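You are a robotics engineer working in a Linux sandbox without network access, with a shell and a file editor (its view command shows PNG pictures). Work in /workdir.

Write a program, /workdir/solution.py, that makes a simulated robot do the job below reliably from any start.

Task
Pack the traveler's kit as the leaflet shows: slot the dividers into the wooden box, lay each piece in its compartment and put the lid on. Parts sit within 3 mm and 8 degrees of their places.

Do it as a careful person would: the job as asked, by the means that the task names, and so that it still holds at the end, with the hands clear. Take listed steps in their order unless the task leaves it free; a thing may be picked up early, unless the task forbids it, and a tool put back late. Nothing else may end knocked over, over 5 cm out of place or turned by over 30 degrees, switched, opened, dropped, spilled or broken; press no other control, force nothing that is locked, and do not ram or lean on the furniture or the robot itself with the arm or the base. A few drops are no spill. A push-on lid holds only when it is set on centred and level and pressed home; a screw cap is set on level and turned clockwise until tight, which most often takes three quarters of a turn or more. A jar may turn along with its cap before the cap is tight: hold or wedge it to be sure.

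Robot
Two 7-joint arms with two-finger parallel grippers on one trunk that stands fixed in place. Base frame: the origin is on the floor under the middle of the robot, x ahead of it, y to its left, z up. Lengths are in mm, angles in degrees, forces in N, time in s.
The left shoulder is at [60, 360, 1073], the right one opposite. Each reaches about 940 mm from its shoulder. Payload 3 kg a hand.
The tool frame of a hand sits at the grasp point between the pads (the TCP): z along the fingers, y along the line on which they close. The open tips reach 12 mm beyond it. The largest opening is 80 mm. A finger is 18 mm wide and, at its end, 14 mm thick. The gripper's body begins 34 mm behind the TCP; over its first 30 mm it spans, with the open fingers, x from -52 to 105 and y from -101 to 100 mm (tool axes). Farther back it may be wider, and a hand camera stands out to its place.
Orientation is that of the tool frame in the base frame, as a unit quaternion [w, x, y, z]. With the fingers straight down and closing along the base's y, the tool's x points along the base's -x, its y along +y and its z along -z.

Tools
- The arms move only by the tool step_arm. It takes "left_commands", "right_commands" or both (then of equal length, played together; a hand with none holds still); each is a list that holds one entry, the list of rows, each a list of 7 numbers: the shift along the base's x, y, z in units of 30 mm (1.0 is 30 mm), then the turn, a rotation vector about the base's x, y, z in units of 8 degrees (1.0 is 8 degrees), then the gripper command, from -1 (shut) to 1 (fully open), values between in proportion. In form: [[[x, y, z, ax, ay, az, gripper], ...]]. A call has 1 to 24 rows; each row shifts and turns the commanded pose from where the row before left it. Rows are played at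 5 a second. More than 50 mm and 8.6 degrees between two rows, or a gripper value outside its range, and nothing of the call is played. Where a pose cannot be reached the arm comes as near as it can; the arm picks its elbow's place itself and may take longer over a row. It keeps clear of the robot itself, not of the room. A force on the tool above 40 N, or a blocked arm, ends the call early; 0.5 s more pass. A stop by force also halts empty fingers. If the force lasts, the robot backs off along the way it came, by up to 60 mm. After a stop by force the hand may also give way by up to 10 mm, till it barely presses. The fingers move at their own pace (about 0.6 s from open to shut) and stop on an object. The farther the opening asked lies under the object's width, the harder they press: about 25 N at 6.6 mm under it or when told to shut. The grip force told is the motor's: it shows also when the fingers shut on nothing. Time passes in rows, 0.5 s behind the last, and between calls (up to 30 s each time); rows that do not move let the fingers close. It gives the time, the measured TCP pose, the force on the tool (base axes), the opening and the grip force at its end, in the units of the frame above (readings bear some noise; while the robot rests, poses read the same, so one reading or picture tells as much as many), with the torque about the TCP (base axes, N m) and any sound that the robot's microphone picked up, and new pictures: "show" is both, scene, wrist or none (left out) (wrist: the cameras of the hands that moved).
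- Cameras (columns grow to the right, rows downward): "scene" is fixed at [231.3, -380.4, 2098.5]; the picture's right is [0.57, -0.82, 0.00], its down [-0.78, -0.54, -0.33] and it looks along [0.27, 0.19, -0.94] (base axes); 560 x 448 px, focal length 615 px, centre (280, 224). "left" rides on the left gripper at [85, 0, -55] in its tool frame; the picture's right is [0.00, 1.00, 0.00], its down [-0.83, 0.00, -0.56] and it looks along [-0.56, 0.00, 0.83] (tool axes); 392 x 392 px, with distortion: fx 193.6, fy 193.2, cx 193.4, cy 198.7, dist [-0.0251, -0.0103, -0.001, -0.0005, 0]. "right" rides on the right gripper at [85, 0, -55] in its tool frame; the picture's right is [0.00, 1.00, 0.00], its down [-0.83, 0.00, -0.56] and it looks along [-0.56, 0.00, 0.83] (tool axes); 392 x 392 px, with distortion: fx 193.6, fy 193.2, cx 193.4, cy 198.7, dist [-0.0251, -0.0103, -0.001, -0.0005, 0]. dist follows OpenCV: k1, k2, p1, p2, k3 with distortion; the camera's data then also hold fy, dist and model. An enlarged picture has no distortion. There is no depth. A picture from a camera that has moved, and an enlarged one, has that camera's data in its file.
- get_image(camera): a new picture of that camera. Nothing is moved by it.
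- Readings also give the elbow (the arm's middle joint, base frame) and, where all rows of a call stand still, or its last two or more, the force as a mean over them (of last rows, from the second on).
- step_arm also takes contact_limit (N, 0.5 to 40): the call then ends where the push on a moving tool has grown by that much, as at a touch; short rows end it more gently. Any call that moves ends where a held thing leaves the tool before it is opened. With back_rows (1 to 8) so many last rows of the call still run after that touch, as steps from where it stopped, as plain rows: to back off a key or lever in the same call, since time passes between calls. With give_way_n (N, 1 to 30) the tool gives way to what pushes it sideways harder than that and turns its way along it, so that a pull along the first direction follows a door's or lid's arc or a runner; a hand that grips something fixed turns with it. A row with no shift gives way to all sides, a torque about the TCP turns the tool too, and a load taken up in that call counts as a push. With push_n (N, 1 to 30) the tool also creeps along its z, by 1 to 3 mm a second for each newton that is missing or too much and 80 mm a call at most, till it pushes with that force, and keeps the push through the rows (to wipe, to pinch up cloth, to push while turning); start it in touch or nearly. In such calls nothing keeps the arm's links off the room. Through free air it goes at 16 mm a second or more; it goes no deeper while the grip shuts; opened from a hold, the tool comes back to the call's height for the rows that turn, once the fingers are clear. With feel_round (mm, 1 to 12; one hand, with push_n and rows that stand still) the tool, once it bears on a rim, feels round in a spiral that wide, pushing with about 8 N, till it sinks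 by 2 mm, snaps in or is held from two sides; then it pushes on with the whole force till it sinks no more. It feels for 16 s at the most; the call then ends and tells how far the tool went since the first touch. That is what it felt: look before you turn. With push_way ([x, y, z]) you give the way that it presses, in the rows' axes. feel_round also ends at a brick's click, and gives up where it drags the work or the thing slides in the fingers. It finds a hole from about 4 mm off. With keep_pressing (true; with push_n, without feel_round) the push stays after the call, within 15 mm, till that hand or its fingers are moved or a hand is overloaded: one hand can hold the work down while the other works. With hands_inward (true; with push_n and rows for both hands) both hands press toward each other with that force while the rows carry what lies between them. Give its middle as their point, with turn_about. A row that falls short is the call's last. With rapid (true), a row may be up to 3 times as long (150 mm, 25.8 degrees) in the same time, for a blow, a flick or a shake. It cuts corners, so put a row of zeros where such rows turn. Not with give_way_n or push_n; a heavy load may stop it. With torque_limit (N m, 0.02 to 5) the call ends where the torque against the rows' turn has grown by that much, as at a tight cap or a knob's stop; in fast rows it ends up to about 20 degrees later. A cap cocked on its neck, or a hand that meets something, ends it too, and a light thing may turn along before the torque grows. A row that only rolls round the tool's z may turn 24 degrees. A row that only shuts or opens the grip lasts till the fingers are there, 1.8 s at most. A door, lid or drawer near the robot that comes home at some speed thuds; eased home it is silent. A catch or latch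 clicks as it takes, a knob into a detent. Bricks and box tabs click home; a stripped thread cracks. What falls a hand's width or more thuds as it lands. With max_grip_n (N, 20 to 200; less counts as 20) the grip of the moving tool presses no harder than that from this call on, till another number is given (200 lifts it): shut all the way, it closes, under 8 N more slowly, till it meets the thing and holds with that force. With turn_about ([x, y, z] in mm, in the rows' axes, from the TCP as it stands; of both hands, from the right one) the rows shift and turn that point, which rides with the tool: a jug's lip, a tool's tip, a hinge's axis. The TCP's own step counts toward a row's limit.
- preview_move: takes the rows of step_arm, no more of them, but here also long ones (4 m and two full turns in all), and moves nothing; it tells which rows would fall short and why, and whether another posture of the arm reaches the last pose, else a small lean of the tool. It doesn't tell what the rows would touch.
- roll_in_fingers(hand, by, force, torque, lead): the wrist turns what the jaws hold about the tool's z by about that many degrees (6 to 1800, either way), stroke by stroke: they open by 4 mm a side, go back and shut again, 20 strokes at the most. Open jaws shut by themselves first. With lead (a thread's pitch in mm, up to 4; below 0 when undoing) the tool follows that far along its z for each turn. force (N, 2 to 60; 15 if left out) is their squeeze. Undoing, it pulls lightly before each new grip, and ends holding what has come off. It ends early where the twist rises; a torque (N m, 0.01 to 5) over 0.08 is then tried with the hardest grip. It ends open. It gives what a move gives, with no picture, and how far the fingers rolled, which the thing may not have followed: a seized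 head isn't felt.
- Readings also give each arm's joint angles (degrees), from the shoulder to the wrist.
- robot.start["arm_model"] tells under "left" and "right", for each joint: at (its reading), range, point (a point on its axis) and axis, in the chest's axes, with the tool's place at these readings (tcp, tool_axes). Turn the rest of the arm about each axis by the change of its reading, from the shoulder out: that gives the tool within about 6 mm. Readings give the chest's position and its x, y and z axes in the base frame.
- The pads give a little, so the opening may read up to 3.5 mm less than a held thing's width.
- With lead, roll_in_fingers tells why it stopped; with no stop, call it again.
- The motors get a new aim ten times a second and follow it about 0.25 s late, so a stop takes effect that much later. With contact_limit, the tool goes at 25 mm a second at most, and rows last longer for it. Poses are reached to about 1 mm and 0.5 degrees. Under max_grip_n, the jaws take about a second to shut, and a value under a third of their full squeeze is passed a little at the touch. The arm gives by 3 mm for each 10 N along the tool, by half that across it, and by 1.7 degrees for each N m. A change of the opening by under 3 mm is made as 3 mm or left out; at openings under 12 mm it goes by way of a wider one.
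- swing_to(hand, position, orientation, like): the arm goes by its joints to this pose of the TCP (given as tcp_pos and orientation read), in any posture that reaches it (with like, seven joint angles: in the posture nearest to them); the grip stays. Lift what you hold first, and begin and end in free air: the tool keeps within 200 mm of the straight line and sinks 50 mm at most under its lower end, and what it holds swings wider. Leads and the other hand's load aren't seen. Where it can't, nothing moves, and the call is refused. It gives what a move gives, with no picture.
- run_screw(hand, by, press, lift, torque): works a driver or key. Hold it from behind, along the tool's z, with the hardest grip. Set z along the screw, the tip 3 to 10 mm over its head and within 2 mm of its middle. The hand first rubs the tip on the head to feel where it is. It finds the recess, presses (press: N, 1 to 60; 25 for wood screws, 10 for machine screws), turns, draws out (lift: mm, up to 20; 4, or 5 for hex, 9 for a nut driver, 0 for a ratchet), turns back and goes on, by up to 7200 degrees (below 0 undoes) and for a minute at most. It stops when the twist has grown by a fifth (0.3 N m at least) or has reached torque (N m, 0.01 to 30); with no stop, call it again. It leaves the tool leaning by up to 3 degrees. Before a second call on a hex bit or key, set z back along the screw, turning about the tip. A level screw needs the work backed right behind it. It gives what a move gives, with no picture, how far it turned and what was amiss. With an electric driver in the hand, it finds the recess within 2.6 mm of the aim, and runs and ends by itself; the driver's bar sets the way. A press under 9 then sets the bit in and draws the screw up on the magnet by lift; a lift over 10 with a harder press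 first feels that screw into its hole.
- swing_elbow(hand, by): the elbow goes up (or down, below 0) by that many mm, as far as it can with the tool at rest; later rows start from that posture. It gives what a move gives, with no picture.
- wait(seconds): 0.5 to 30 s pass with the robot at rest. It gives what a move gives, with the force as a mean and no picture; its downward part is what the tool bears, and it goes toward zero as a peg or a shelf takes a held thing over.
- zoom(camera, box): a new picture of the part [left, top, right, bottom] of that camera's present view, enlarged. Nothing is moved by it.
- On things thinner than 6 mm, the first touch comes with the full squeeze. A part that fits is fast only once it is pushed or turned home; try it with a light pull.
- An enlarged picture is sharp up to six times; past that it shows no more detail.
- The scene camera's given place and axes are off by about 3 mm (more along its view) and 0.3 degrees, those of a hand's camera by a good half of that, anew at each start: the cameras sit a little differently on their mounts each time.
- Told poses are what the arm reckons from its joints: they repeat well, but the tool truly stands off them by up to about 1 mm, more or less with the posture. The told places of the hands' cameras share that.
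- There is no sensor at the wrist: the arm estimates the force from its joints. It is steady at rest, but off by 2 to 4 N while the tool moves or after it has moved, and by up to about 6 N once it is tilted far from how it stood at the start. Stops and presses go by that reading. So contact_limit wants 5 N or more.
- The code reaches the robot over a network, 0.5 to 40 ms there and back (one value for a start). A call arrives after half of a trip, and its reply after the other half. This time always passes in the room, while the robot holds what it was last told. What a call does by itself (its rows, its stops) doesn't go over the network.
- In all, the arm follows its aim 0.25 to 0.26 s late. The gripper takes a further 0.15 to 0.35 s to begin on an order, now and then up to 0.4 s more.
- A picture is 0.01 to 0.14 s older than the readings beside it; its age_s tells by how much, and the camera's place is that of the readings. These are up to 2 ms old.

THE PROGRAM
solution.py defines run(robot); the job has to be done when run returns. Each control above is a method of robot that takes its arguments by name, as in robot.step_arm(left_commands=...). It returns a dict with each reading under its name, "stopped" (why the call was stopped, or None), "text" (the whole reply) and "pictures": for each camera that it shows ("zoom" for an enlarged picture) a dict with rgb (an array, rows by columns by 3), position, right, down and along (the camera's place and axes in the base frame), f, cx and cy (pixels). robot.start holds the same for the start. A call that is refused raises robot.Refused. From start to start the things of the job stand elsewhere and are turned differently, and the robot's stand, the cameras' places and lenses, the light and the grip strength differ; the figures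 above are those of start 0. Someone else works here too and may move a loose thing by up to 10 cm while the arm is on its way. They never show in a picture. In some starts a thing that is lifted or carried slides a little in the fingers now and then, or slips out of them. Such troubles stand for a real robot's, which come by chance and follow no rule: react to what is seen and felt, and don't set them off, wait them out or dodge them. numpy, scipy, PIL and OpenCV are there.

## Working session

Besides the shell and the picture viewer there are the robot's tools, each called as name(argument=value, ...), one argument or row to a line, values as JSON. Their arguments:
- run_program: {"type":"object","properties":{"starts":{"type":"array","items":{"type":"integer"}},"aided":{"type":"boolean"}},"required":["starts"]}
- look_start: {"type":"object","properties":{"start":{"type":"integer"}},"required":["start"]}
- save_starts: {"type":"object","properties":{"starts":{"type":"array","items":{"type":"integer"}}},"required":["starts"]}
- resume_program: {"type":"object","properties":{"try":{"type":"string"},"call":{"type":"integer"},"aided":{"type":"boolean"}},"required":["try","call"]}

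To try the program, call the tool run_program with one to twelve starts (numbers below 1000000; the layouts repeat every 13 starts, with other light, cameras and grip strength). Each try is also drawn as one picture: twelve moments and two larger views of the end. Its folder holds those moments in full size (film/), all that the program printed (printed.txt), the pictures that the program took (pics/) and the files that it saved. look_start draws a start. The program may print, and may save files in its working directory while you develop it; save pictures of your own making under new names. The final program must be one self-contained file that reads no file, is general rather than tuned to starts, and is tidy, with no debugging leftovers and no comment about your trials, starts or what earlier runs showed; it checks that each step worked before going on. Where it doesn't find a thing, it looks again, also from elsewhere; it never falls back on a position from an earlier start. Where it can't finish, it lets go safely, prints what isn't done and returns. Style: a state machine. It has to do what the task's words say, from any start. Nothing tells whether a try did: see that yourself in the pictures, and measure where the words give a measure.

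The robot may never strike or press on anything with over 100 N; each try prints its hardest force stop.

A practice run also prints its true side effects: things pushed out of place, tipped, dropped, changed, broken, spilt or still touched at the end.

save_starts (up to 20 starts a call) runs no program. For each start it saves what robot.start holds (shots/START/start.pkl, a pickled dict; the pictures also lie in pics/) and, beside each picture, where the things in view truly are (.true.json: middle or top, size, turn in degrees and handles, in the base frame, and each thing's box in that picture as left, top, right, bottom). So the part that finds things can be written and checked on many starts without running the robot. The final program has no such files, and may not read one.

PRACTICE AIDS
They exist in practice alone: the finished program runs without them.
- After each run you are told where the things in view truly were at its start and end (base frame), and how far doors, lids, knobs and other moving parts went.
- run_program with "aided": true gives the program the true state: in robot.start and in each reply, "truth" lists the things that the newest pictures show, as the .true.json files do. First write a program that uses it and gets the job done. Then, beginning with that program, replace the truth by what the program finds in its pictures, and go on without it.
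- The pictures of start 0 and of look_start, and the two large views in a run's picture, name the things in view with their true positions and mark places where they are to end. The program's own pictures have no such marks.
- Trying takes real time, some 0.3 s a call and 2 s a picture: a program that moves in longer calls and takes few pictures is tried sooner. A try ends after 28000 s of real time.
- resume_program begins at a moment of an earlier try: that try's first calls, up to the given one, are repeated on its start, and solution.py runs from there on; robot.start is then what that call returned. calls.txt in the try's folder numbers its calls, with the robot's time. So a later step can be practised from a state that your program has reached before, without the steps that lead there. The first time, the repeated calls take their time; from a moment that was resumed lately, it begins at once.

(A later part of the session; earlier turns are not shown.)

```bash
cd /workdir && for r in 055_start180 056_start137; do grep -E "rummage|INJECT|held[0-9]| lid v|SETBACK|seek" runs/$r/log.txt | cut -c1-190; done
```

```text
1099.5   fit4 lid v[0, 1, 2] q0.96 [810.4 126.9 740. ] 84.1/0.0 moved [ 0.9 -0.3  0. ] 0.1 err [  0.4  -0.1 -10.5] -179.9 tilt 0
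1099.5   fit5 lid v[0, 1, 2] q0.24 [600.5 -44.4 740. ] 93.4/0.0 moved [-0.3  1.6  0. ] 0.4 err [-209.5 -171.4  -10.5] -170.6 tilt 0
1099.5   fit6 lid v[0, 1, 2] q0.06 [635.5 187.4 740. ] 174.3/0.0 moved [-1.6  0.5  0. ] 0.3 err [-174.5   60.4  -10.5] -89.7 tilt 0
1135.6   fit13 lid v[6] q0.95 [812.5 127.1 738.3] 84.4/0.0 moved [ 0.4 -2.1 -1.7] 0.3 err [  2.5   0.1 -12.2] -179.6 tilt 0
1135.6   fit14 lid v[7] q0.86 [810.8 129.7 738.6] 84.3/0.0 moved [ 2.8 -0.1 -1.4] 0.2 err [  0.8   2.7 -11.9] -179.7 tilt 0
1135.6   fit15 lid v[8] q0.95 [808.4 128.4 738.3] 84.4/0.0 moved [ 1.3  2.1 -1.7] 0.3 err [ -1.6   1.4 -12.2] -179.6 tilt 0
1155.2   fit16 lid v[9] q0.99 [809.2 128.1 740. ] 84.4/0.0 moved [0.2 1.2 0. ] 0.0 err [ -0.8   1.1 -10.5] -179.6 tilt 0
1162.5 INJECT ['lid', 'fit_lid', -8]
1166.2 SETBACK the held thing slipped out of the fingers
1170.3 STATE seek_lid lid
1183.7   rummage17 lid v[10, 11] q0.95 [770.   80.2 761.4] 87.1/10.6 moved [-2.6  4.8 21.4] 0.0 err [  0.2  -0.8 -10.2] -179.9 tilt 10
1206.1   fit18 lid v[12] q0.95 [769.2  80.3 761.4] 87.0/10.6 moved [0.  0.8 0. ] -0.1 err [ -0.5  -0.7 -10.2] 180.0 tilt 10
1213.0 INJECT ['lid', 'fit_lid', -2]
1217.7 SETBACK the held thing slipped out of the fingers
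1221.9 STATE seek_lid lid
1234.9   rummage19 lid v[13, 14] q0.85 [710.1  -1.4 774.6] 90.7/12.1 moved [ 3.8 -1.9 34.6] -1.5 err [  0.8  -1.3 -11. ] 179.7 tilt 13
1265.4   fit20 lid v[15] q0.87 [709.4  -2.2 774.7] 90.5/12.1 moved [-0.8  0.7  0. ] -0.1 err [  0.1  -2.1 -10.9] 179.5 tilt 13
1274.8 INJECT ['lid', 'fit_lid', -6]
1278.1 SETBACK the held thing slipped out of the fingers
1282.2 STATE seek_lid lid
1296.5   rummage21 lid v[16, 17] q0.72 [ 714.7 -139.3  778.3] 92.3/3.0 moved [-1.2 -0.4 38.3] -0.1 err [  0.5   0.6 -11.2] -179.7 tilt 4
1324.6   fit22 lid v[18] q0.77 [ 714.2 -140.1  778.3] 92.3/3.0 moved [-0.8  0.6  0. ] -0.0 err [ -0.   -0.2 -11.2] -179.7 tilt 4
1335.1   held23 lid v[19] q0.84 [694.  -23.5 811.2] 93.6/0.7 moved [0.8 0.2 2. ] 0.2 err [-0.   0.5 -9.3] 179.6 tilt 1
1338.6 INJECT ['lid', 'fit_lid', -5]
1341.9 SETBACK the held thing slipped out of the fingers
1362.7 STATE seek_lid lid
1375.7   rummage27 lid v[21, 22] q0.76 [ 714.9 -138.8  779.2] 92.4/3.3 moved [-0.2 -0.4 39.2] -0.0 err [  0.6   0.  -10.3] -179.6 tilt 4
1399.5   fit28 lid v[23] q0.77 [ 713.8 -139.2  779.1] 92.3/3.3 moved [-0.3  1.1  0. ] -0.1 err [ -0.4  -0.4 -10.4] -179.7 tilt 4
1410.0   held29 lid v[24] q0.86 [694.  -22.8 810.1] 93.6/0.6 moved [ 0.4 -0.1  1.1] -0.0 err [-0.1  0.2 -9.4] 179.6 tilt 1
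1430.1   fit33 lid v[26] q0.92 [ 741.7 -123.9  774.1] 93.7/0.4 moved [-0.4 -1.3  0.1] 0.2 err [  0.8   0.  -10.4] 179.7 tilt 0
 771.6   fit4 lid v[0, 1, 2] q0.97 [792.2 137.9 740. ] 97.0/0.0 moved [-0.3 -2.1  0. ] 1.0 err [  0.2  -0.1 -10.5] 180.0 tilt 0
 771.6   fit5 lid v[0, 1, 2] q0.29 [623.7  32.4 740. ] 7.6/0.0 moved [2.1 2.1 0. ] -1.4 err [-168.3 -105.6  -10.5] 90.6 tilt 0
 771.6   fit6 lid v[0, 1, 2] q0.25 [ 657.2 -465.1  740. ] 0.0/0.0 moved [-0.8  0.9  0. ] 0.0 err [-134.8 -603.1  -10.5] 83.0 tilt 0
 809.8   fit13 lid v[6] q0.96 [792.  138.2 740.5] 97.0/0.0 moved [0.3 0.1 0.5] 0.0 err [  0.    0.2 -10. ] 180.0 tilt 0
 809.8   fit14 lid v[7] q0.86 [790.9 137.5 740.4] 97.0/0.0 moved [-0.3  1.3  0.4] -0.0 err [ -1.1  -0.5 -10.1] 180.0 tilt 0
 809.8   fit15 lid v[8] q0.98 [791.8 136.6 740.2] 97.0/0.0 moved [-1.2  0.6  0.2] -0.0 err [ -0.2  -1.4 -10.3] 180.0 tilt 0
 829.7   fit16 lid v[9] q1.00 [791.5 137.7 740. ] 96.9/0.0 moved [0.3 0.3 0. ] -0.0 err [ -0.5  -0.3 -10.5] 179.9 tilt 0
 836.9 INJECT ['lid', 'fit_lid', -3]
 840.9 SETBACK the held thing slipped out of the fingers
 845.1 STATE seek_lid lid
 859.6   rummage17 lid v[10, 11] q0.87 [754.6  63.5 762.6] 99.0/10.7 moved [-3.4 -0.4 22.6] -0.8 err [ -0.4  -2.5 -11. ] -180.0 tilt 11
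 890.9   fit18 lid v[12] q0.96 [755.   63.5 762.6] 99.0/10.7 moved [-0.1 -0.4  0. ] -0.0 err [ -0.   -2.5 -11. ] -180.0 tilt 11
 897.1 INJECT ['lid', 'fit_lid', -2]
 901.6 SETBACK the held thing slipped out of the fingers
 905.6 STATE seek_lid lid
 919.4   rummage19 lid v[13, 14] q0.66 [753.3 -72.5 779.1] 101.8/0.7 moved [-1.2  0.7 39.1] -0.1 err [  0.3   0.6 -11.4] 179.8 tilt 0
 942.2   fit20 lid v[15] q0.86 [752.9 -71.9 779.1] 102.1/0.7 moved [0.7 0.3 0. ] 0.2 err [ -0.1   1.2 -11.4] -179.9 tilt 0
 953.1   held21 lid v[16] q0.94 [ 753.9 -232.9  802.4] 105.0/0.4 moved [-0.1 -0.4 -6.6] -0.5 err [ -0.    0.1 -11.1] -180.0 tilt 0
 953.1 INJECT ['lid', 'fit_lid', -5]
 957.3 SETBACK the held thing slipped out of the fingers
 961.3 STATE seek_lid lid
 974.2   rummage25 lid v[18, 19] q0.82 [ 765.5 -179.3  778.1] 105.4/3.3 moved [-0.7 -0.2 38.1] -0.1 err [  1.3   0.5 -11.4] -179.6 tilt 4
 996.8   fit26 lid v[20] q0.96 [ 765.4 -178.4  778.1] 105.5/3.3 moved [ 0.9 -0.1  0. ] 0.1 err [  1.2   1.3 -11.4] -179.5 tilt 4
1006.2   held27 lid v[21] q0.96 [ 754.  -231.7  809.8] 106.0/0.6 moved [ 0.4 -0.   0.5] -0.0 err [ -0.1   1.3 -10.7] 180.0 tilt 0
1006.2 INJECT ['lid', 'fit_lid', 0]
1011.4 SETBACK the held thing slipped out of the fingers
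1016.1 STATE seek_lid lid
1028.2   rummage31 lid v[23, 24] q0.46 [ 776.9 -125.4  773. ] 105.8/0.1 moved [-0.8 -0.3 33. ] -0.1 err [ -0.1  -0.4 -11.5] 179.8 tilt 0
1050.4   fit32 lid v[25] q0.99 [ 776.5 -125.3  773. ] 105.9/0.1 moved [0.2 0.3 0. ] 0.1 err [ -0.4  -0.3 -11.5] 179.9 tilt 0
1061.1   held33 lid v[26] q0.93 [694.7 -50.9 810.2] 105.9/0.1 moved [-0.2 -0.2  0.9] 0.1 err [ -0.3   0.1 -11.3] 179.9 tilt 0
1079.6   fit37 lid v[28] q0.91 [ 777.1 -125.2  773.1] 105.8/0.3 moved [-0.3 -0.6 -0.9] -0.0 err [  0.1  -0.2 -11.4] 179.8 tilt 0
```

resume_program(
  try="054_start45",
  call=807,
  aided=true,
)

```text
start 45: the program ran to its end; ended at 1314 s after 183 calls; force stops 0; side effects: none; picture: runs/057_start45/film.png
truly, at the start (base frame, mm): keepsake box middle [779.0, -116.0, 760.0], turned -89.0 degrees; long divider middle [649.0, 148.0, 755.0], turned -95.0 degrees; short divider middle [581.0, 153.0, 755.0], turned -95.0 degrees; short divider middle [615.0, 150.0, 755.0], turned -95.0 degrees; bee seal tin middle [877.0, -448.0, 748.0], turned -18.0 degrees; tree seal tin middle [652.0, -458.0, 748.0], turned 31.0 degrees; teal washi tape middle [839.0, -312.0, 747.0], turned 142.0 degrees; postage stamp box middle [589.0, -70.0, 748.0], turned 90.0 degrees; pink ticket bundle middle [564.0, -194.0, 748.0], turned -109.0 degrees; manila tag bundle middle [763.0, -392.0, 747.0], turned 30.0 degrees; red washi tape middle [911.0, -113.0, 747.0], turned 125.0 degrees; little brass key middle [643.0, -159.0, 753.0], turned -80.0 degrees; keepsake box lid middle [805.0, 152.0, 756.0], turned -77.0 degrees; divider rest middle [615.0, 150.0, 746.0], turned -95.0 degrees; teal box inner wall middle [735.0, 327.0, 741.0], turned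 to -0.0 degrees (shut 90.0, open 0.0); teal box left front ear middle [607.0, 387.0, 741.0], turned to -0.0 degrees (shut 90.0, open 0.0)
truly, at the end (base frame, mm): keepsake box middle [750.0, -195.0, 760.0], turned -100.0 degrees; long divider middle [750.0, -195.0, 756.0], turned -100.0 degrees; short divider middle [746.0, -219.0, 756.0], turned 170.0 degrees; short divider middle [758.0, -151.0, 756.0], turned 170.0 degrees; bee seal tin middle [798.0, -122.0, 753.0], turned -99.0 degrees; tree seal tin middle [731.0, -112.0, 753.0], turned -99.0 degrees; teal washi tape middle [787.0, -190.0, 752.0], turned 26.0 degrees; postage stamp box middle [718.0, -179.0, 753.0], turned -100.0 degrees; pink ticket bundle middle [772.0, -270.0, 753.0], turned -100.0 degrees; red washi tape middle [786.0, -191.0, 767.0], turned 24.0 degrees; keepsake box lid middle [751.0, -195.0, 790.0], turned -100.0 degrees; teal box left front ear middle [607.0, 387.0, 741.0], turned to -0.0 degrees (shut 90.0, open 0.0); teal box left side middle [606.0, 489.0, 741.0], turned to 0.0 degrees (shut 90.0, open 0.0); key rest middle [648.0, -156.0, 745.0], turned -72.0 degrees; teal box left back ear middle [607.0, 590.0, 741.0], turned to 0.0 degrees (shut 90.0, open 0.0); teal box front wall middle [735.0, 387.0, 741.0], turned to -0.0 degrees (shut 90.0, open 0.0)
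truly, parts that move: teal box inner wall turns from 90 (shut) to 0 (open) degrees: -0 at the start, -0 to -0 on the way, -0 at the end; teal box left front ear turns from 90 (shut) to 0 (open) degrees: -0 at the start, -0 to -0 on the way, -0 at the end; teal box left side turns from 90 (shut) to 0 (open) degrees: 0 at the start, 0 to 0 on the way, 0 at the end; teal box left back ear turns from 90 (shut) to 0 (open) degrees: 0 at the start, 0 to 0 on the way, 0 at the end; teal box wall top turns from 90 (shut) to 0 (open) degrees: -0 at the start, -0 to -0 on the way, -0 at the end; teal box front wall turns from 90 (shut) to 0 (open) degrees: -0 at the start, -0 to -0 on the way, -0 at the end
[10, 9, 25, 16]
1119 Setback: the lid is not where it was.
1178 Setback: the held thing slipped out of the fingers.
1242 Setback: the held thing slipped out of the fingers.
[]
pics 25 cpu 38
```

resume_program(
  try="054_start66",
  call=614,
  aided=true,
)

```text
start 66: the program ran to its end; ended at 1145 s after 246 calls; force stops 0; side effects: none; picture: runs/058_start66/film.png
truly, at the start (base frame, mm): keepsake box middle [795.0, -131.0, 760.0], turned -92.0 degrees; long divider middle [671.0, 136.0, 755.0], turned -79.0 degrees; short divider middle [605.0, 123.0, 755.0], turned -79.0 degrees; short divider middle [638.0, 130.0, 755.0], turned -79.0 degrees; bee seal tin middle [896.0, -335.0, 748.0], turned 111.0 degrees; tree seal tin middle [833.0, -459.0, 748.0], turned 161.0 degrees; teal washi tape middle [913.0, -122.0, 747.0], turned 162.0 degrees; postage stamp box middle [613.0, -37.0, 748.0], turned -133.0 degrees; pink ticket bundle middle [627.0, -424.0, 748.0], turned 36.0 degrees; manila tag bundle middle [781.0, -364.0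, 747.0], turned -44.0 degrees; red washi tape middle [600.0, -257.0, 747.0], turned -128.0 degrees; little brass key middle [671.0, -240.0, 753.0], turned -73.0 degrees; keepsake box lid middle [824.0, 148.0, 756.0], turned -105.0 degrees; key rest middle [670.0, -239.0, 745.0], turned -73.0 degrees; divider rest middle [638.0, 130.0, 746.0], turned -79.0 degrees; teal box inner wall middle [735.0, 327.0, 741.0], turned to -0.0 degrees (shut 90.0, open 0.0)
truly, at the end (base frame, mm): keepsake box middle [691.0, -71.0, 760.0], turned -57.0 degrees; long divider middle [691.0, -71.0, 756.0], turned -57.0 degrees; short divider middle [667.0, -34.0, 756.0], turned -147.0 degrees; short divider middle [704.0, -91.0, 756.0], turned -147.0 degrees; bee seal tin middle [678.0, 14.0, 753.0], turned -57.0 degrees; tree seal tin middle [619.0, -23.0, 753.0], turned -58.0 degrees; postage stamp box middle [656.0, -81.0, 753.0], turned -57.0 degrees; pink ticket bundle middle [757.0, -110.0, 753.0], turned -57.0 degrees; manila tag bundle middle [699.0, -148.0, 752.0], turned -57.0 degrees; red washi tape middle [714.0, -43.0, 767.0], turned -35.0 degrees; little brass key middle [700.0, -148.0, 762.0], turned -58.0 degrees; keepsake box lid middle [692.0, -71.0, 790.0], turned -58.0 degrees; key rest middle [670.0, -239.0, 745.0], turned -73.0 degrees; teal box left front ear middle [607.0, 387.0, 741.0], turned to -0.0 degrees (shut 90.0, open 0.0); teal box left side middle [606.0, 489.0, 741.0], turned to 0.0 degrees (shut 90.0, open 0.0); teal box left back ear middle [607.0, 590.0, 741.0], turned to 0.0 degrees (shut 90.0, open 0.0)
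truly, parts that move: teal box inner wall turns from 90 (shut) to 0 (open) degrees: -0 at the start, -0 to -0 on the way, -0 at the end; teal box left front ear turns from 90 (shut) to 0 (open) degrees: -0 at the start, -0 to -0 on the way, -0 at the end; teal box left side turns from 90 (shut) to 0 (open) degrees: 0 at the start, 0 to 0 on the way, 0 at the end; teal box wall top turns from 90 (shut) to 0 (open) degrees: -0 at the start, -0 to -0 on the way, -0 at the end; teal box left back ear turns from 90 (shut) to 0 (open) degrees: 0 at the start, 0 to 0 on the way, 0 at the end
[9, 3, 18, 22]
850 Setback: the lid is not where it was.
910 Setback: the held thing slipped out of the fingers.
961 Setback: the held thing slipped out of the fingers.
1018 Setback: the held thing slipped out of the fingers.
1020 Setback: the held thing slipped out of the fingers.
1070 Setback: the held thing slipped out of the fingers.
[]
pics 33 cpu 57
```

```bash
cd /workdir; ls; ls dev dev/t; cat dev/build.sh; wc -l dev/p?.py; ls runs | tail -20
```

```text
dev
dev_ctx10
dev_ctx11
dev_ctx12
dev_ctx3
dev_ctx4
dev_ctx5
dev_ctx6
dev_ctx7
dev_ctx8
dev_ctx9
final_v1.py.txt
pics
runs
shots
solution.py
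start0
view
dev:
build.sh
d2.pkl
d3.pkl
d4.pkl
dbg.py
e1.py
e2.py
e3.py
e4.py
e5.py
e6.py
inj1.py
inj2.py
layouts.py
mont.py
p0.py
p1.py
p2.py
p3.py
p4.py
p5.py
p5_old.txt
t
x0.py
x1.py
x2.py
x3.py
x4.py
xh.py
xlid.py
xlid2.py
xs.py

dev/t:
bend.py
bias.py
box.py
boxalias.py
boxreg.py
col.py
dims.py
dims2.py
dims3.py
dims4.py
dims5.py
dragmc.py
ed.py
end033.txt
endchk.py
ev.py
heldturn.py
heldturn2.py
heldturn3.py
hues.py
key.py
key2.py
key3.py
key4.py
leaf.py
lg.sh
lib.py
lidstat.py
marg.py
near.py
path.py
pieceerr.py
plan.py
planall.sh
pv.py
q.py
q6.py
q7.py
qs.py
qs2.py
qs3.py
refit.py
reg.py
rum.py
scan.py
seal.py
seal2.py
shapes.py
shapes2.py
show.py
simplan.py
surv.py
surveys.pkl
svreg.py
track.py
wall.py
wallmap.py
wid.py
wr.py
zs.py
#!/bin/bash
# usage: build.sh [final | dbg [experiment.py]]
cd /workdir/dev
if [ "$1" = final ]; then cat p[0-9].py > ../solution.py; else cat p[0-9].py dbg.py $2 > ../solution.py; fi
python3 -c "import ast;ast.parse(open('/workdir/solution.py').read())" && wc -l ../solution.py
   106 dev/p0.py
   175 dev/p1.py
   514 dev/p2.py
   528 dev/p3.py
   197 dev/p4.py
   762 dev/p5.py
  2282 total
053_start148
053_start157
053_start164
053_start167
053_start171
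053_start179
053_start191
053_start193
053_start199
053_start212
054_start137
054_start180
054_start193
054_start45
054_start66
054_start72
055_start180
056_start137
057_start45
058_start66
```

```bash
cd /workdir; cat dev/p5.py
```

```text
# ---------------------------------------------------------------------------------- the job

PARK = {"left": (430, 430, 1050), "right": (480, -340, 1020)}
OUTLOOKS = [[(568, 37, 1085, 38), (673, -161, 1085, 18), (705, -382, 1085, -2)],
            [(560, 110, 1050, 25), (690, -40, 1050, 0), (720, -230, 1050, 10), (690, -380, 1050, -25)]]
SEARCH_ORDER = ["lid", "divider rest", "pink tickets", "stamp box", "teal tape", "red tape", "tree tin",
                "manila tags", "key rest", "bee tin"]
OFFER = frame((600, 30, 1010), -150, 0, -90)  # how the left hand holds a fallen divider out to the right one
REST_SLOTS, REST_FLOOR, KEY_BED = (34, 0, -34), 4, 11
UNDER_RIM = 30.0
SEEN = 0.45
MOST_SETBACKS, MOST_ATTEMPTS = 25, 16


def sideways(name, off):
    """How far a divider's worse end lies beside its slot."""
    return abs(off[1, 3]) + abs(off[1, 0]) * KINDS[name].size[0] / 2


def seated(name, held):
    """A thing's pose in the tool frame once the pads have centred and squared it."""
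    held = held.copy()
    if not KINDS[name].round and name != "lid":
        held = held @ frame(yaw=-wrap(np.degrees(np.arctan2(held[1, 0], held[1, 1])), 90))
    held[1, 3] = 0
    return held


class Packer:
    """The job as a state machine: each state is a method that returns the next one."""

    def __init__(self, robot):
        self.left, self.right = Arm(robot, "left"), Arm(robot, "right")
        self.arms = {"left": self.left, "right": self.right}
        self.arm = self.left
        self.world = None
        self.todo, self.unchecked, self.passed = list(PLACES), [], set()
        self.arranged, self.box_goal, self.to_clear = False, None, []
        self.name = self.move = self.deliver = None  # the thing at hand, its move and the state that ends this
        self.held = self.first_sight = self.taken_at = None
        self.left_at = {}  # where each thing last left the fingers
        self.hitches = 0  # setbacks since the held thing was taken
        self.setbacks, self.attempts, self.corrections, self.doubts = Counter(), Counter(), Counter(), Counter()

    # ---- moving and looking

    def park(self):
        self.arm.travel(upright(*PARK[self.arm.hand], 0))

    def use(self, hand):
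        if self.arm is not self.arms[hand]:
            self.park()
            self.arm = self.arms[hand]

    def vantage(self, point, height, beyond=45.0):
        """An upright pose within reach and clear of the wall from which the camera sees the point from above."""
        shoulder, yaw = SHOULDERS[self.arm.hand], bearing(self.arm.hand, point)
        far = np.linalg.norm(point[:2] - shoulder[:2])
        radius = min(far + beyond, 770)
        x, y, _ = shoulder + radius * heading(yaw)
        y = max(y, self.world.wall + 130)
        return upright(x, y, TABLE + max(height, 1.4 * (far - radius + 85) - 55), yaw)

    def screens(self, name):
        """What may hide part of that thing: the box, the dividers and a piece that lies on it."""
        hiding = ["box", *DIVIDERS, *self.on_top(name)]
        return [(pose, KINDS[other].blocks) for other, pose in self.world.poses.items()
                if other != name and other in hiding]

    def masked(self, view):
        """The view, less what the hand holds."""
        if self.held is not None:
            view.screens.append((self.arm.pose @ self.held, KINDS[self.name].blocks))
        return view

    def require(self, name, quality, claim="where it was"):
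        """Insists that a fit bears the claim out; each time it did not, a little less will do."""
        if quality < SEEN - 0.06 * min(self.doubts[name], 3):
            self.doubts[name] += 1
            raise Setback(f"the {name} is not {claim}")

    def packed(self):
        return [name for name in PLACES if name not in self.todo]

    def on_top(self, name):
        return [top for top in self.packed() if LIES_ON.get(top) == name]

    def set_box(self, pose):
        self.world.poses["box"] = laid_on(TABLE, pose)
        self.world.poses.update({name: self.world.place(name) for name in self.packed()})

    def check_box(self, shift=6.0, turn=3.0, leniency=-0.1):
        """Measures the box anew; returns its pose as the camera sees it."""
        fittings = [name for name in self.packed() if name in DIVIDERS]
        view = self.masked(self.arm.look())
        searches = (shift, turn, 2), (shift, turn, 0), (2, 1, 1)  # one alone may mix up the two edges of a wall
        fits = [fit([view], "box", self.world.poses["box"], *ranges, fittings=fittings) for ranges in searches]
        pose, quality = max(fits, key=lambda found: found[1])
        self.require("box", quality + leniency)
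        self.set_box(pose)
        return pose

    def box_stands(self):
        """Whether the box still stands on the table, about where it did."""
        try:
            self.check_box()
        except Setback:
            return False
        return True

    def calibrate_on(self, name, pose):
        """Finds how the camera sits on its mount; returns the pictures and the thing's pose."""
        spot = self.vantage(pose[:3, 3], 150, beyond=0)
        views = []
        for turn in (-50, 40, 130):
            self.arm.travel(upright(*spot[:2, 3], TABLE + 150, bearing(self.arm.hand, spot[:3, 3]) + turn))
            views.append(self.arm.look(corners_of(name, pose), 0.05))
        rough = [fit([view], name, pose, 14, 4, 6)[0] for view in views]
        pose = frame((*np.median([p[:2, 3] for p in rough], axis=0), pose[2, 3]), yaw_of(rough[1]))
        pose, mount, quality = calibrate(views, name, pose)
        if quality < 0.6:
            raise Setback(f"the {self.arm.hand} camera could not be checked on the {name}")
        self.arm.mount[:], self.arm.calibrated = mount, True
        return views, pose

    def find_borders(self, views):
        """Finds the table's wooden trim, in front and at the wall, and the foot of the leaflet."""
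        self.right.cast[:] = table_cast(views)
        wood, white = colour_map(views, "wood", TABLE), colour_map(views, "white", TABLE)
        near = border(wood, grid(span(500, 640, 2), [-150]), span(168, 192, 1), span(-250, 250, 10))
        right = border(wood, grid([720], span(-700, -440, 2)), [yaw_of(near) + 90], span(-130, 130, 5))
        far = border(white, grid(span(880, 1020, 2), span(-260, -60, 20)), span(-12, 12, 1), span(-170, 170, 5))
        self.world = World({}, {"near": near, "right": right, "far": far})
        self.right.wall = self.world.wall

    def find_box(self, views, before):
        """The box's pose, the right way round; before is where it last stood, if that is known."""
        fittings = [name for name in self.packed() if name in DIVIDERS]
        box, _ = search(views, KINDS["box"], self.world.inset > 0)
        box, quality = fit(views, "box", box, 14, 6, 4, fittings=fittings if before is None else ())
        if quality < SEEN:
            raise Setback("the box was not found")
        box = laid_on(TABLE, box)
        if before is not None:
            return same_way(box, before)
        close, box = self.calibrate_on("box", box)
        return box @ frame(yaw=180 * (end_sign(close, "box", box, [(box, WALLS)]) < 0))

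    def find_dividers(self, views, rest, names):
        """Which of these dividers stand in which slot of their rest."""
        best = (0, {})
        for turned in (rest, rest @ frame(yaw=90)):
            fits = {(name, slot): fit(views, name, turned @ frame((0, slot, REST_FLOOR)), 7, 3)
                    for name in names for slot in REST_SLOTS}
            for slots in itertools.permutations(REST_SLOTS, len(names)):
                chosen = {name: fits[name, slot] for name, slot in zip(names, slots)}
                merit = sum(chosen[name][1] * (1 + rank / 100) for rank, name in enumerate(names))  # last ones first
                best = max(best, (merit, chosen), key=lambda entry: entry[0])
        return {name: pose for name, (pose, quality) in best[1].items() if quality > SEEN - 0.05}

    def find_things(self, views, wanted, known):
        """Looks for each thing where it is known to have been, then all over the table."""
        poses, free = self.world.poses, np.uint8(self.world.inset > 0)
        paint(free, footprint("box", poses["box"], 8), 0)

        def confirm(name, guesses, least):
            fits = [(*fit(views, name, guess, 6, 6 if KINDS[name].turn else 0), match) for guess, match in guesses]
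            fits = [(pose, quality + match) for pose, quality, match in fits if quality > least]
            if fits:
                poses[name] = max(fits, key=lambda found: found[1])[0]
                paint(free, footprint(name, poses[name], 10), 0)
            return bool(fits)

        names = [name for name in SEARCH_ORDER if name in wanted or "rest" in name]
        stayed = [name for name in names if name in known and confirm(name, [(laid_on(TABLE, known[name]), 0)], 0.55)]
        for name in [name for name in names if name not in stayed]:
            confirm(name, likely_spots(views, name, free.copy()), 0.2)
        dividers = [name for name in DIVIDERS if name in wanted]
        if dividers and "divider rest" in poses:
            poses.update(self.find_dividers(views, poses["divider rest"], dividers))
        if "key" in wanted and "key rest" in poses:  # too thin to be seen from afar; a close look comes later
            set_aside = "key" in known and known["key"][2, 3] < TABLE + 3 and self.name != "key"
            poses["key"] = known["key"] if set_aside else shifted(poses["key rest"], KEY_BED * UP)

    def find_stray(self, name, last):
        """Looks closely from two sides round where a thing was last; it may have fallen on top of others."""
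        last, views = laid_on(TABLE, last), []
        area = apply(last, at_height(disc(KINDS[name].size[0] + 170), 0))
        for side in (-45, 45):
            self.arm.travel(self.vantage(apply(last, (0, side, 0)), 250 if name == "lid" else 190))
            views.append(self.masked(self.arm.look(area, 0)))
        others, screens = self.world.without(name), self.screens(name)
        tries = rummage(views, name, last, np.maximum(others.relief(0) - 2, TABLE), screens)
        if name != "lid":  # whose edges may well lie over those of the box
            tries = [(pose, (quality - accounted_for(views, name, pose, others.poses))
                      * wooden(views, name, pose, screens)) for pose, quality in tries]
        pose, quality = best_of(tries, views, name, screens)
        if quality > SEEN:
            self.world.poses[name] = laid_on(TABLE, pose) if pose[2, 3] < TABLE + 3 and lean_of(pose) < 4 else pose
        return quality > SEEN

    def pinpoint(self, name, guess):
        """Looks closely at a thing, and wider if it lies well off the guess; returns its pose and fit."""
        screens = self.screens(name)
        view = self.arm.look(corners_of(name, guess), 0.25 if name in PIECES else 0.1)
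        if lies_flat(guess):
            return fit([view], name, guess, 5, 3, screens=screens)
        if name in DIVIDERS and inside(self.world.poses["box"], guess):  # the walls hide its ends
            return fit([view], name, guess, (0, 6), 8, screens=screens)
        first = best_of([identify([view], name, guess, 7, screens)], [view], name, screens)
        if name not in PIECES or first[1] > 0.8:
            return first
        view = self.arm.look(corners_of(name, guess), 0.6)
        nearby = paint(np.zeros(SHAPE, np.uint8), apply(guess, at_height(oblong(36, 36), 0)), 1)
        found = same_way(search([view], KINDS[name], nearby > 0, guess[2, 3])[0], guess)
        rough, _ = best_of([identify([view], name, at, 12, screens) for at in (guess, found)], [view], name, screens)
        view = self.arm.look(corners_of(name, rough), 0.25)
        second = best_of([identify([view], name, rough, 3, screens)], [view], name, screens)
        return first if first[1] > second[1] else second

    def inspect(self, name):
        """Goes to where a thing was last seen and finds how it lies."""
        self.arm.travel(self.vantage(self.world.poses[name][:3, 3], 140 if name in PIECES else 170))
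        pose, quality = self.pinpoint(name, self.world.poses[name])
        self.require(name, quality)
        self.world.poses[name] = pose

    def sight_held(self, guess):
        """A view of the held thing, and its pose in the tool frame as seen there."""
        arm, name = self.arm, self.name
        view = arm.look(corners_of(name, arm.pose @ guess), 0.2)
        seen, quality = fit_held([view], name, arm.pose, guess)
        self.require(name, quality + 0.1, "seen in the fingers")
        return view, seen

    def follow_piece(self):
        """Takes note if the held piece has slid. Its depth is seen with a steady error, so only a change counts."""
        first_view, first = self.first_sight
        view, seen = self.sight_held(first)
        slip = seen @ inverse(first)
        if "tin" in self.name:  # it only fits into its compartment as it was taken
            if self.doubts["seal"] < 3 and seal_moved(first_view, view, self.held):
                self.doubts["seal"] += 1
                raise Setback(f"the {self.name} has moved in the fingers")
        elif np.linalg.norm(slip[:3, 3]) > 1.5 or abs(rotation_vector(slip[:3, :3])[1]) > 3:
            self.held = seated(self.name, slip @ self.held)

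    def follow_divider(self):
        """Takes note where the held divider's end is, right under the camera; returns how far it has sunk."""
        arm, (length, _, height), sunk = self.arm, KINDS[self.name].size, 0.0
        end = np.array([np.sign(self.held[0, 0]) * length / 2, 0, height])
        for window in (16, 7):
            view = arm.look(apply(arm.pose @ self.held, end + grid([-window, window], [0], [0])), 0.2)
            seen, quality = fit_held([view], self.name, arm.pose, self.held)
            if quality > SEEN - 0.1:
                along, _, sunk = apply(seen, end) - apply(self.held, end)
                self.held = shifted(self.held, (along, 0, 0))
        return sunk

    def line_up(self):
        """Brings the held divider over its slots. False if it hangs so low that it keeps pushing the box along."""
        for _ in range(2):
            self.check_box(9)
            place = self.place_of_held()
            off = inverse(place) @ self.arm.pose @ self.held
            self.held = self.held @ frame((-off[0, 3], 0, 0))  # lengthwise the walls have centred it
            if sideways(self.name, off) < 2.5:
                return True
            self.arm.move(self.tool_for(place, UNDER_RIM))
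        return False

    def sight_place(self, name):
        """A packed thing's place as the camera sees it; that of a piece is told by the walls right round it."""
        box = self.check_box()
        if name in PIECES:
            view = self.arm.look(apply(box @ frame((*PLACES[name][:2, 3], RIM)), at_height(oblong(96, 80), 0)), 0.05)
            closer, quality = fit([view], "box", box, 2, 0, fittings=DIVIDERS)
< truncated lines 280-444 >
..."no way to the box was found")
        arm.opening = move.opening
        self.arm.travel(aloft(move.take))
        self.check_box(8, leniency=0.25)
        if arm.touch(move.take, 8) > 2.5 or not 3 < arm.grip(0) < 8:
            raise Setback("the fingers did not get the box's wall")
        arm.move(move.leave, 6, 1.5)
        arm.grip(move.opening)
        self.set_box(self.box_goal)
        self.box_goal = None
        self.arm.travel(self.vantage(self.world.poses["box"][:3, 3], 170, 0))
        self.check_box(15, 8)
        return self.choose

    def hover(self):
        """Goes over the thing at hand and sees once more that it is there; returns its pose and the tool's for it."""
        arm, name, move = self.arm, self.name, self.move
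        pose = self.world.poses[name]
        arm.opening = max(move.opening, 40)
        self.arm.travel(aloft(shifted(move.take, 35 * UP)))
        view = arm.look(corners_of(name, pose), 0.25)
        shift, turn = (0, 5) if name in DIVIDERS else 5, 4 if KINDS[name].turn else 0
        seen, quality = fit([view], name, pose, shift, turn, screens=self.screens(name))
        self.require(name, quality + 0.1)
        if name in PIECES and end_sign([view], name, seen) < 0:
            raise Setback(f"the {name} lies the other way round")
        arm.opening = move.opening
        take = seen @ inverse(pose) @ move.take
        arm.move(shifted(take, 18 * UP), 20)
        return seen, take

    def grasp(self):
        """Shuts the fingers on the thing at hand; returns its pose in the tool frame."""
        arm, name = self.arm, self.name
        seen, take = self.hover()
        if arm.touch(take, 10) > (4 if lies_flat(seen) else 2.5):
            raise Setback(f"the fingers met something on their way down to the {name}")
        if arm.grip(0) < 1:
            raise Setback(f"the fingers found no {name}")
        face = upper_face(seen) if lies_flat(seen) else frame()
        return seated(name, inverse(arm.pose) @ seen @ face) @ inverse(face)

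    def fetch(self):
        """Grasps the thing at hand and lifts it."""
        arm, name, held = self.arm, self.name, self.grasp()
        if self.deliver == self.lay:
            self.first_sight = self.sight_held(held)
        self.held, self.taken_at, self.hitches = held, arm.pose, 0
        in_box = inside(self.world.poses["box"], self.world.poses.pop(name))
        arm.rise(15, 5)
        if name == "lid":  # it may hang aslant
            arm.rise(45)
        if self.deliver == self.level and in_box and not self.box_stands():
            arm.touch(self.taken_at, 10)
            self.let_go(16)
            raise Setback(f"the {name} is wedged in the box")
        return self.deliver

    def hand_over(self):
        """Turns the fallen divider upright with the left hand, and has the right one take it from above."""
        left, right, name = self.left, self.right, self.name
        lay_at = self.taken_at @ self.held
        face, on_edge = lay_at @ upper_face(lay_at), left.width < 15
        if on_edge or lean_of(face) > 28:  # drawn off what it leans on, and tipped if need be, it falls flat
            away = unit(face[:3, 2] * (1, 1, 0))
            tip = -12 * on_edge * np.copysign(1, away @ self.taken_at[:3, 1])
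            self.taken_at = shifted(self.taken_at, 14 * away + 3 * on_edge * UP) @ frame(roll=tip)
            return self.put_back
        left.travel(upright(*OFFER[:3, 3], -60), 25)
        left.swing(OFFER, left.joints)
        if (left.pose @ self.held)[2, 2] < 0:
            left.roll(-180)
        pinch, standing = self.move, left.pose @ self.held
        self.move = self.world.having(**{name: standing}).packing(name, giver=left.pose) or pinch
        if self.move is pinch:
            raise Setback(f"no way to take the {name} over was found")
        self.arm, self.world.poses[name] = right, standing
        try:
            right.travel(shifted(self.move.take, 120 * UP))
            held = self.grasp()
        except Setback:
            right.grip(30)
            right.rise(120)
            self.move = pinch
            self.use("left")
            raise
        finally:
            del self.world.poses[name]
        left.grip(40, 3)
        self.held, self.taken_at = held, laid_on(lay_at[2, 3], lay_at) @ inverse(held)
        left.move(left.aim @ frame((0, 0, -120)), 25)
        right.move(shifted(right.aim, (0, -120, 0)), 25)
        left.travel(upright(*PARK["left"], 0))
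        return self.level

    def drag(self):
        """Presses the fingertips on a piece and draws it along."""
        arm, name, move = self.arm, self.name, self.move
        pose = self.world.poses[name]
        arm.opening = move.opening
        self.arm.travel(shifted(move.take, 12 * UP))
        if not 1.5 < arm.touch(shifted(move.take, -12 * UP), 5, 3) < 16.5:
            raise Setback(f"the fingertips did not meet the {name}")
        arm.press(move.leave @ inverse(move.take) @ shifted(move.take, (arm.aim[2, 3] - move.take[2, 3]) * UP), 8)
        self.world.poses[name] = laid_on(pose[2, 3], arm.pose @ inverse(move.take) @ pose)
        arm.rise(12, 6)
        return self.choose

    def hook(self):
        """Dips a finger into a tape's hole and draws the tape along."""
        arm, name, move = self.arm, self.name, self.move
        arm.opening = move.opening
        arm.travel(shifted(move.take, (HOOK + 10) * UP))
        if arm.touch(move.take, 5, 3) > HOOK / 2:
            raise Setback(f"the finger did not get into the {name}")
        arm.move(move.leave, 5)
        self.world.poses[name] = move.leave @ inverse(move.take) @ self.world.poses[name]
        arm.rise(HOOK + 10, 5)
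        return self.choose

    def stage(self):
        """Sets the held piece down where it can be taken better."""
        arm, leave = self.arm, self.move.leave
        self.arm.travel(shifted(leave, 15 * UP), 25)
        arm.touch(shifted(leave, 0.5 * UP), 6)
        self.let_go(self.move.opening)
        self.world.poses[self.name] = laid_on(TABLE, self.world.poses[self.name])
        return self.choose

    def level(self):
        """Stands the held divider on a wall of the box: that squares it in the fingers and tells how low it hangs."""
        self.attempts[self.name] += 1
        if self.attempts[self.name] > MOST_ATTEMPTS:
            return self.finish
        place, box = self.place_of_held(), self.world.poses["box"]
        spots = grid([0], [-70.5, 70.5], [RIM]) if self.name == "long divider" else grid([-115.5, 115.5], [0], [RIM])
        wall = min((shifted(place, spot - place[:3, 3]) for spot in apply(box, spots)),
                   key=lambda wall: strain("right", self.tool_for(wall)) + reach_to(wall) / 1000)
        self.arm.travel(self.tool_for(wall, 28), 25)
        hang = self.arm.touch(self.tool_for(wall, -12), 12) - 12
        if not -8 < hang < 10:
            raise Setback(f"the {self.name} did not meet the box's wall")
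        self.held = self.held @ frame((0, 0, -hang))
        return self.slot

    def slot(self):
        """Brings the held divider in askew, straightens it under the rim and lowers it into its slots."""
        arm, name = self.arm, self.name
        skew = (20 if name == "long divider" else 26) * np.sign(winding(arm.hand, self.move.leave))
        self.arm.travel(self.tool_for(self.place_of_held(), 62, skew) @ frame((-22, 0, 0)), 25)
        if self.follow_divider() > 1.5:
            return self.level
        self.check_box()
        place = self.place_of_held()
        arm.move(self.tool_for(place, 46, skew), 10, 4)
        if arm.touch(self.tool_for(place, UNDER_RIM, skew), 6) > 2:
            return self.level
        turns = skew * np.linspace(1, 0, 13) ** 1.5
        arm.follow([self.tool_for(place, UNDER_RIM, turn) for turn in turns])
        for aside in (0, 1.2, -1.2):
            if not self.line_up():
                break
            place = self.place_of_held() @ frame((0, aside, 0))
            arm.move(self.tool_for(place, 26))
            short = arm.touch(self.tool_for(place, -5), 9, 3) - 5
            if short > 3:
                arm.move(self.tool_for(place, UNDER_RIM), 5)
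                if self.box_stands():
                    continue
                short = arm.touch(self.tool_for(place, -8), 20, 3) - 8  # it is stuck, and the box came up with it
            self.let_go(16)
            self.world.poses[name] = place
            if short < 3:
                self.done_with(name)
            return self.choose
        arm.follow([self.tool_for(self.place_of_held(), UNDER_RIM, turn) for turn in turns[::-1]])
        return self.level

    def lay(self):
        """Lowers the held piece into its compartment as far as the fingers fit, and lets it go."""
        arm, name = self.arm, self.name
        self.arm.travel(aloft(self.tool_for(self.place_of_held())), 25)
        self.follow_piece()
        self.check_box()
        pose, place = arm.pose @ self.held, self.place_of_held()
        middle = apply(pose, (0, 0, KINDS[name].size[2] / 2))
        turn = wrap(yaw_of(place) - yaw_of(pose))
        release = frame(place[:3, 3], turn) @ frame(-middle) @ arm.pose
        release[:3, :3] = upright(0, 0, 0, twist_of(release))[:3, :3]
        release[2, 3] = place[2, 3] + KINDS[name].size[2] - HOLDS[name][0] + TIP + HOLDS[name][1]
        arm.move(shifted(release, (TABLE + RIM + TIP + 16 - release[2, 3]) * UP), 10)
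        arm.touch(release, 6)
        self.let_go(KINDS[name].size[1] + 1.5 if name != "key" else 14)
        self.done_with(name)
        arm.rise(25, 10)
        return self.choose

    def verify(self):
        """Measures how a packed thing lies, and has it set right if it is off."""
        name = self.name = self.unchecked[0]
        self.arm.travel(aloft(self.arm.aim))
        self.arm.opening = 80
        self.arm.travel(self.vantage(self.world.place(name)[:3, 3], 140 if name in PIECES else 170))
        place = self.sight_place(name)
        pose, quality = self.pinpoint(name, place)
        if quality < SEEN - 0.1:
            self.not_done(name)
            raise Setback(f"the {name} is not in its compartment")
        off = inverse(place) @ pose
        if name in DIVIDERS:
            error = sideways(name, off) / 4
        else:
            error = max(np.linalg.norm(off[:2, 3]) / 3, abs(yaw_of(off)) / 8 * ("tape" not in name))
        place, retake = self.world.place(name), name in DIVIDERS or name in LIES_ON
        self.world.poses[name], self.move = place @ off, None
        exacting = name in PIECES and self.corrections[name] < 3
        if error > ((0.7 if name in self.passed else 0.6) if exacting else 1):
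            self.corrections[name] += 1
            if self.corrections[name] > MOST_ATTEMPTS / 2:
                return self.finish
            stubborn = "tin" in name and self.corrections[name] > 1  # a tin may follow the fingers' turn only in part
            turn = yaw_of(off) * (1 if "tape" in name else -1 if stubborn else 0)
            goals = between(place @ frame(yaw=turn), place @ off, 3)[:2]  # all the way, or else half of it
            self.move = self.world.packing(name) if retake else self.world.dragging(name, goals)
        if self.move and retake:
            self.not_done(name)
        elif self.move:
            self.unchecked += self.on_top(name)
            return self.drag
        elif error > 1:
            raise Setback(f"the {name} can't be reached in its compartment")
        else:
            self.passed.add(self.unchecked.pop(0))
        return self.choose

    def fit_lid(self):
        """Lowers the lid onto the box till it is felt to be home."""
        arm = self.arm
        for _ in range(3):
            self.arm.travel(self.world.peephole(arm.hand, self.tool_for(self.place_of_held(), 35), self.held), 20)
            self.held = self.sight_held(self.held)[1]
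            self.check_box(12, 5)
            place = self.place_of_held()
            arm.move(self.tool_for(place, 16), 15)
            arm.move(self.tool_for(place, 11), 15)
            if arm.touch(self.tool_for(place, -4), 9, 3) - 4 < 2:
                self.let_go(self.move.opening)
                self.world.poses["lid"] = place
                return self.verify_lid
            arm.move(self.tool_for(place, 20), 5)
        raise Setback("the lid did not go home")

    def verify_lid(self):
        """Sees whether the lid lies level on the box; if not, it is taken up again."""
        arm, place = self.arm, self.world.poses["lid"]
        arm.rise(30, 10)
        arm.opening = 80
        self.arm.travel(self.vantage(place[:3, 3], 190, 0))
        pose, quality = fit([arm.look(corners_of("lid", place), 0.1)], "lid", place, 6, 3, 7, 3)
        off = inverse(place) @ pose
        if quality < SEEN:
            raise Setback("the lid is not on the box")
        self.world.poses["lid"] = pose
        if off[2, 3] < 3 and lean_of(off) < 1.5:
            self.todo.remove("lid")
        return self.choose

    def seek_lid(self):
        """Looks for a lid that has come down on the box or beside it; the box itself may then be hidden."""
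        last = self.world.poses["lid"]
        self.arm.opening = 80
        if self.find_stray("lid", last):
            return self.choose
        self.world.poses["lid"] = laid_on(TABLE, last)
        return self.survey

    def put_back(self):
        self.set_down()
        return self.survey

    def recover(self):
        """Gets clear after a setback, and finds out whether the fingers still hold their thing."""
        arm, name = self.arm, self.name
        self.setbacks[name] += 1
        excess = sum(self.setbacks.values()) - MOST_SETBACKS
        if excess > 0:
            return self.finish if excess < 3 else None
        if self.held is not None and arm.grip(0, 3) < 1:
            self.let_go(self.move.opening)
            if name in PIECES and np.linalg.norm((self.world.poses[name] - self.world.place(name))[:2, 3]) < 25:
                self.done_with(name)
                return self.choose
        if self.held is None:
            arm.grip(max(arm.width + 8, arm.opening) if arm.opening < 1 else arm.opening)
        arm.move(aloft(arm.aim), 10)
        if self.held is None:
            return self.survey
        self.hitches += 1
        return self.survey if name in DIVIDERS and arm is self.right else self.put_back

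    def finish(self):
        """Frees the hand and takes it out of the way."""
        if self.held is not None:
            self.set_down()
        self.park()
        return None


def run(robot):
    packer = Packer(robot)
    state = packer.begin
    while state:
        try:
            state = state()
        except (Setback, robot.Refused) as setback:
            print(f"Setback: {setback}.")
            state = packer.recover
    if packer.todo or packer.unchecked:
        print("Not done:", ", ".join(packer.unchecked + packer.todo))
```

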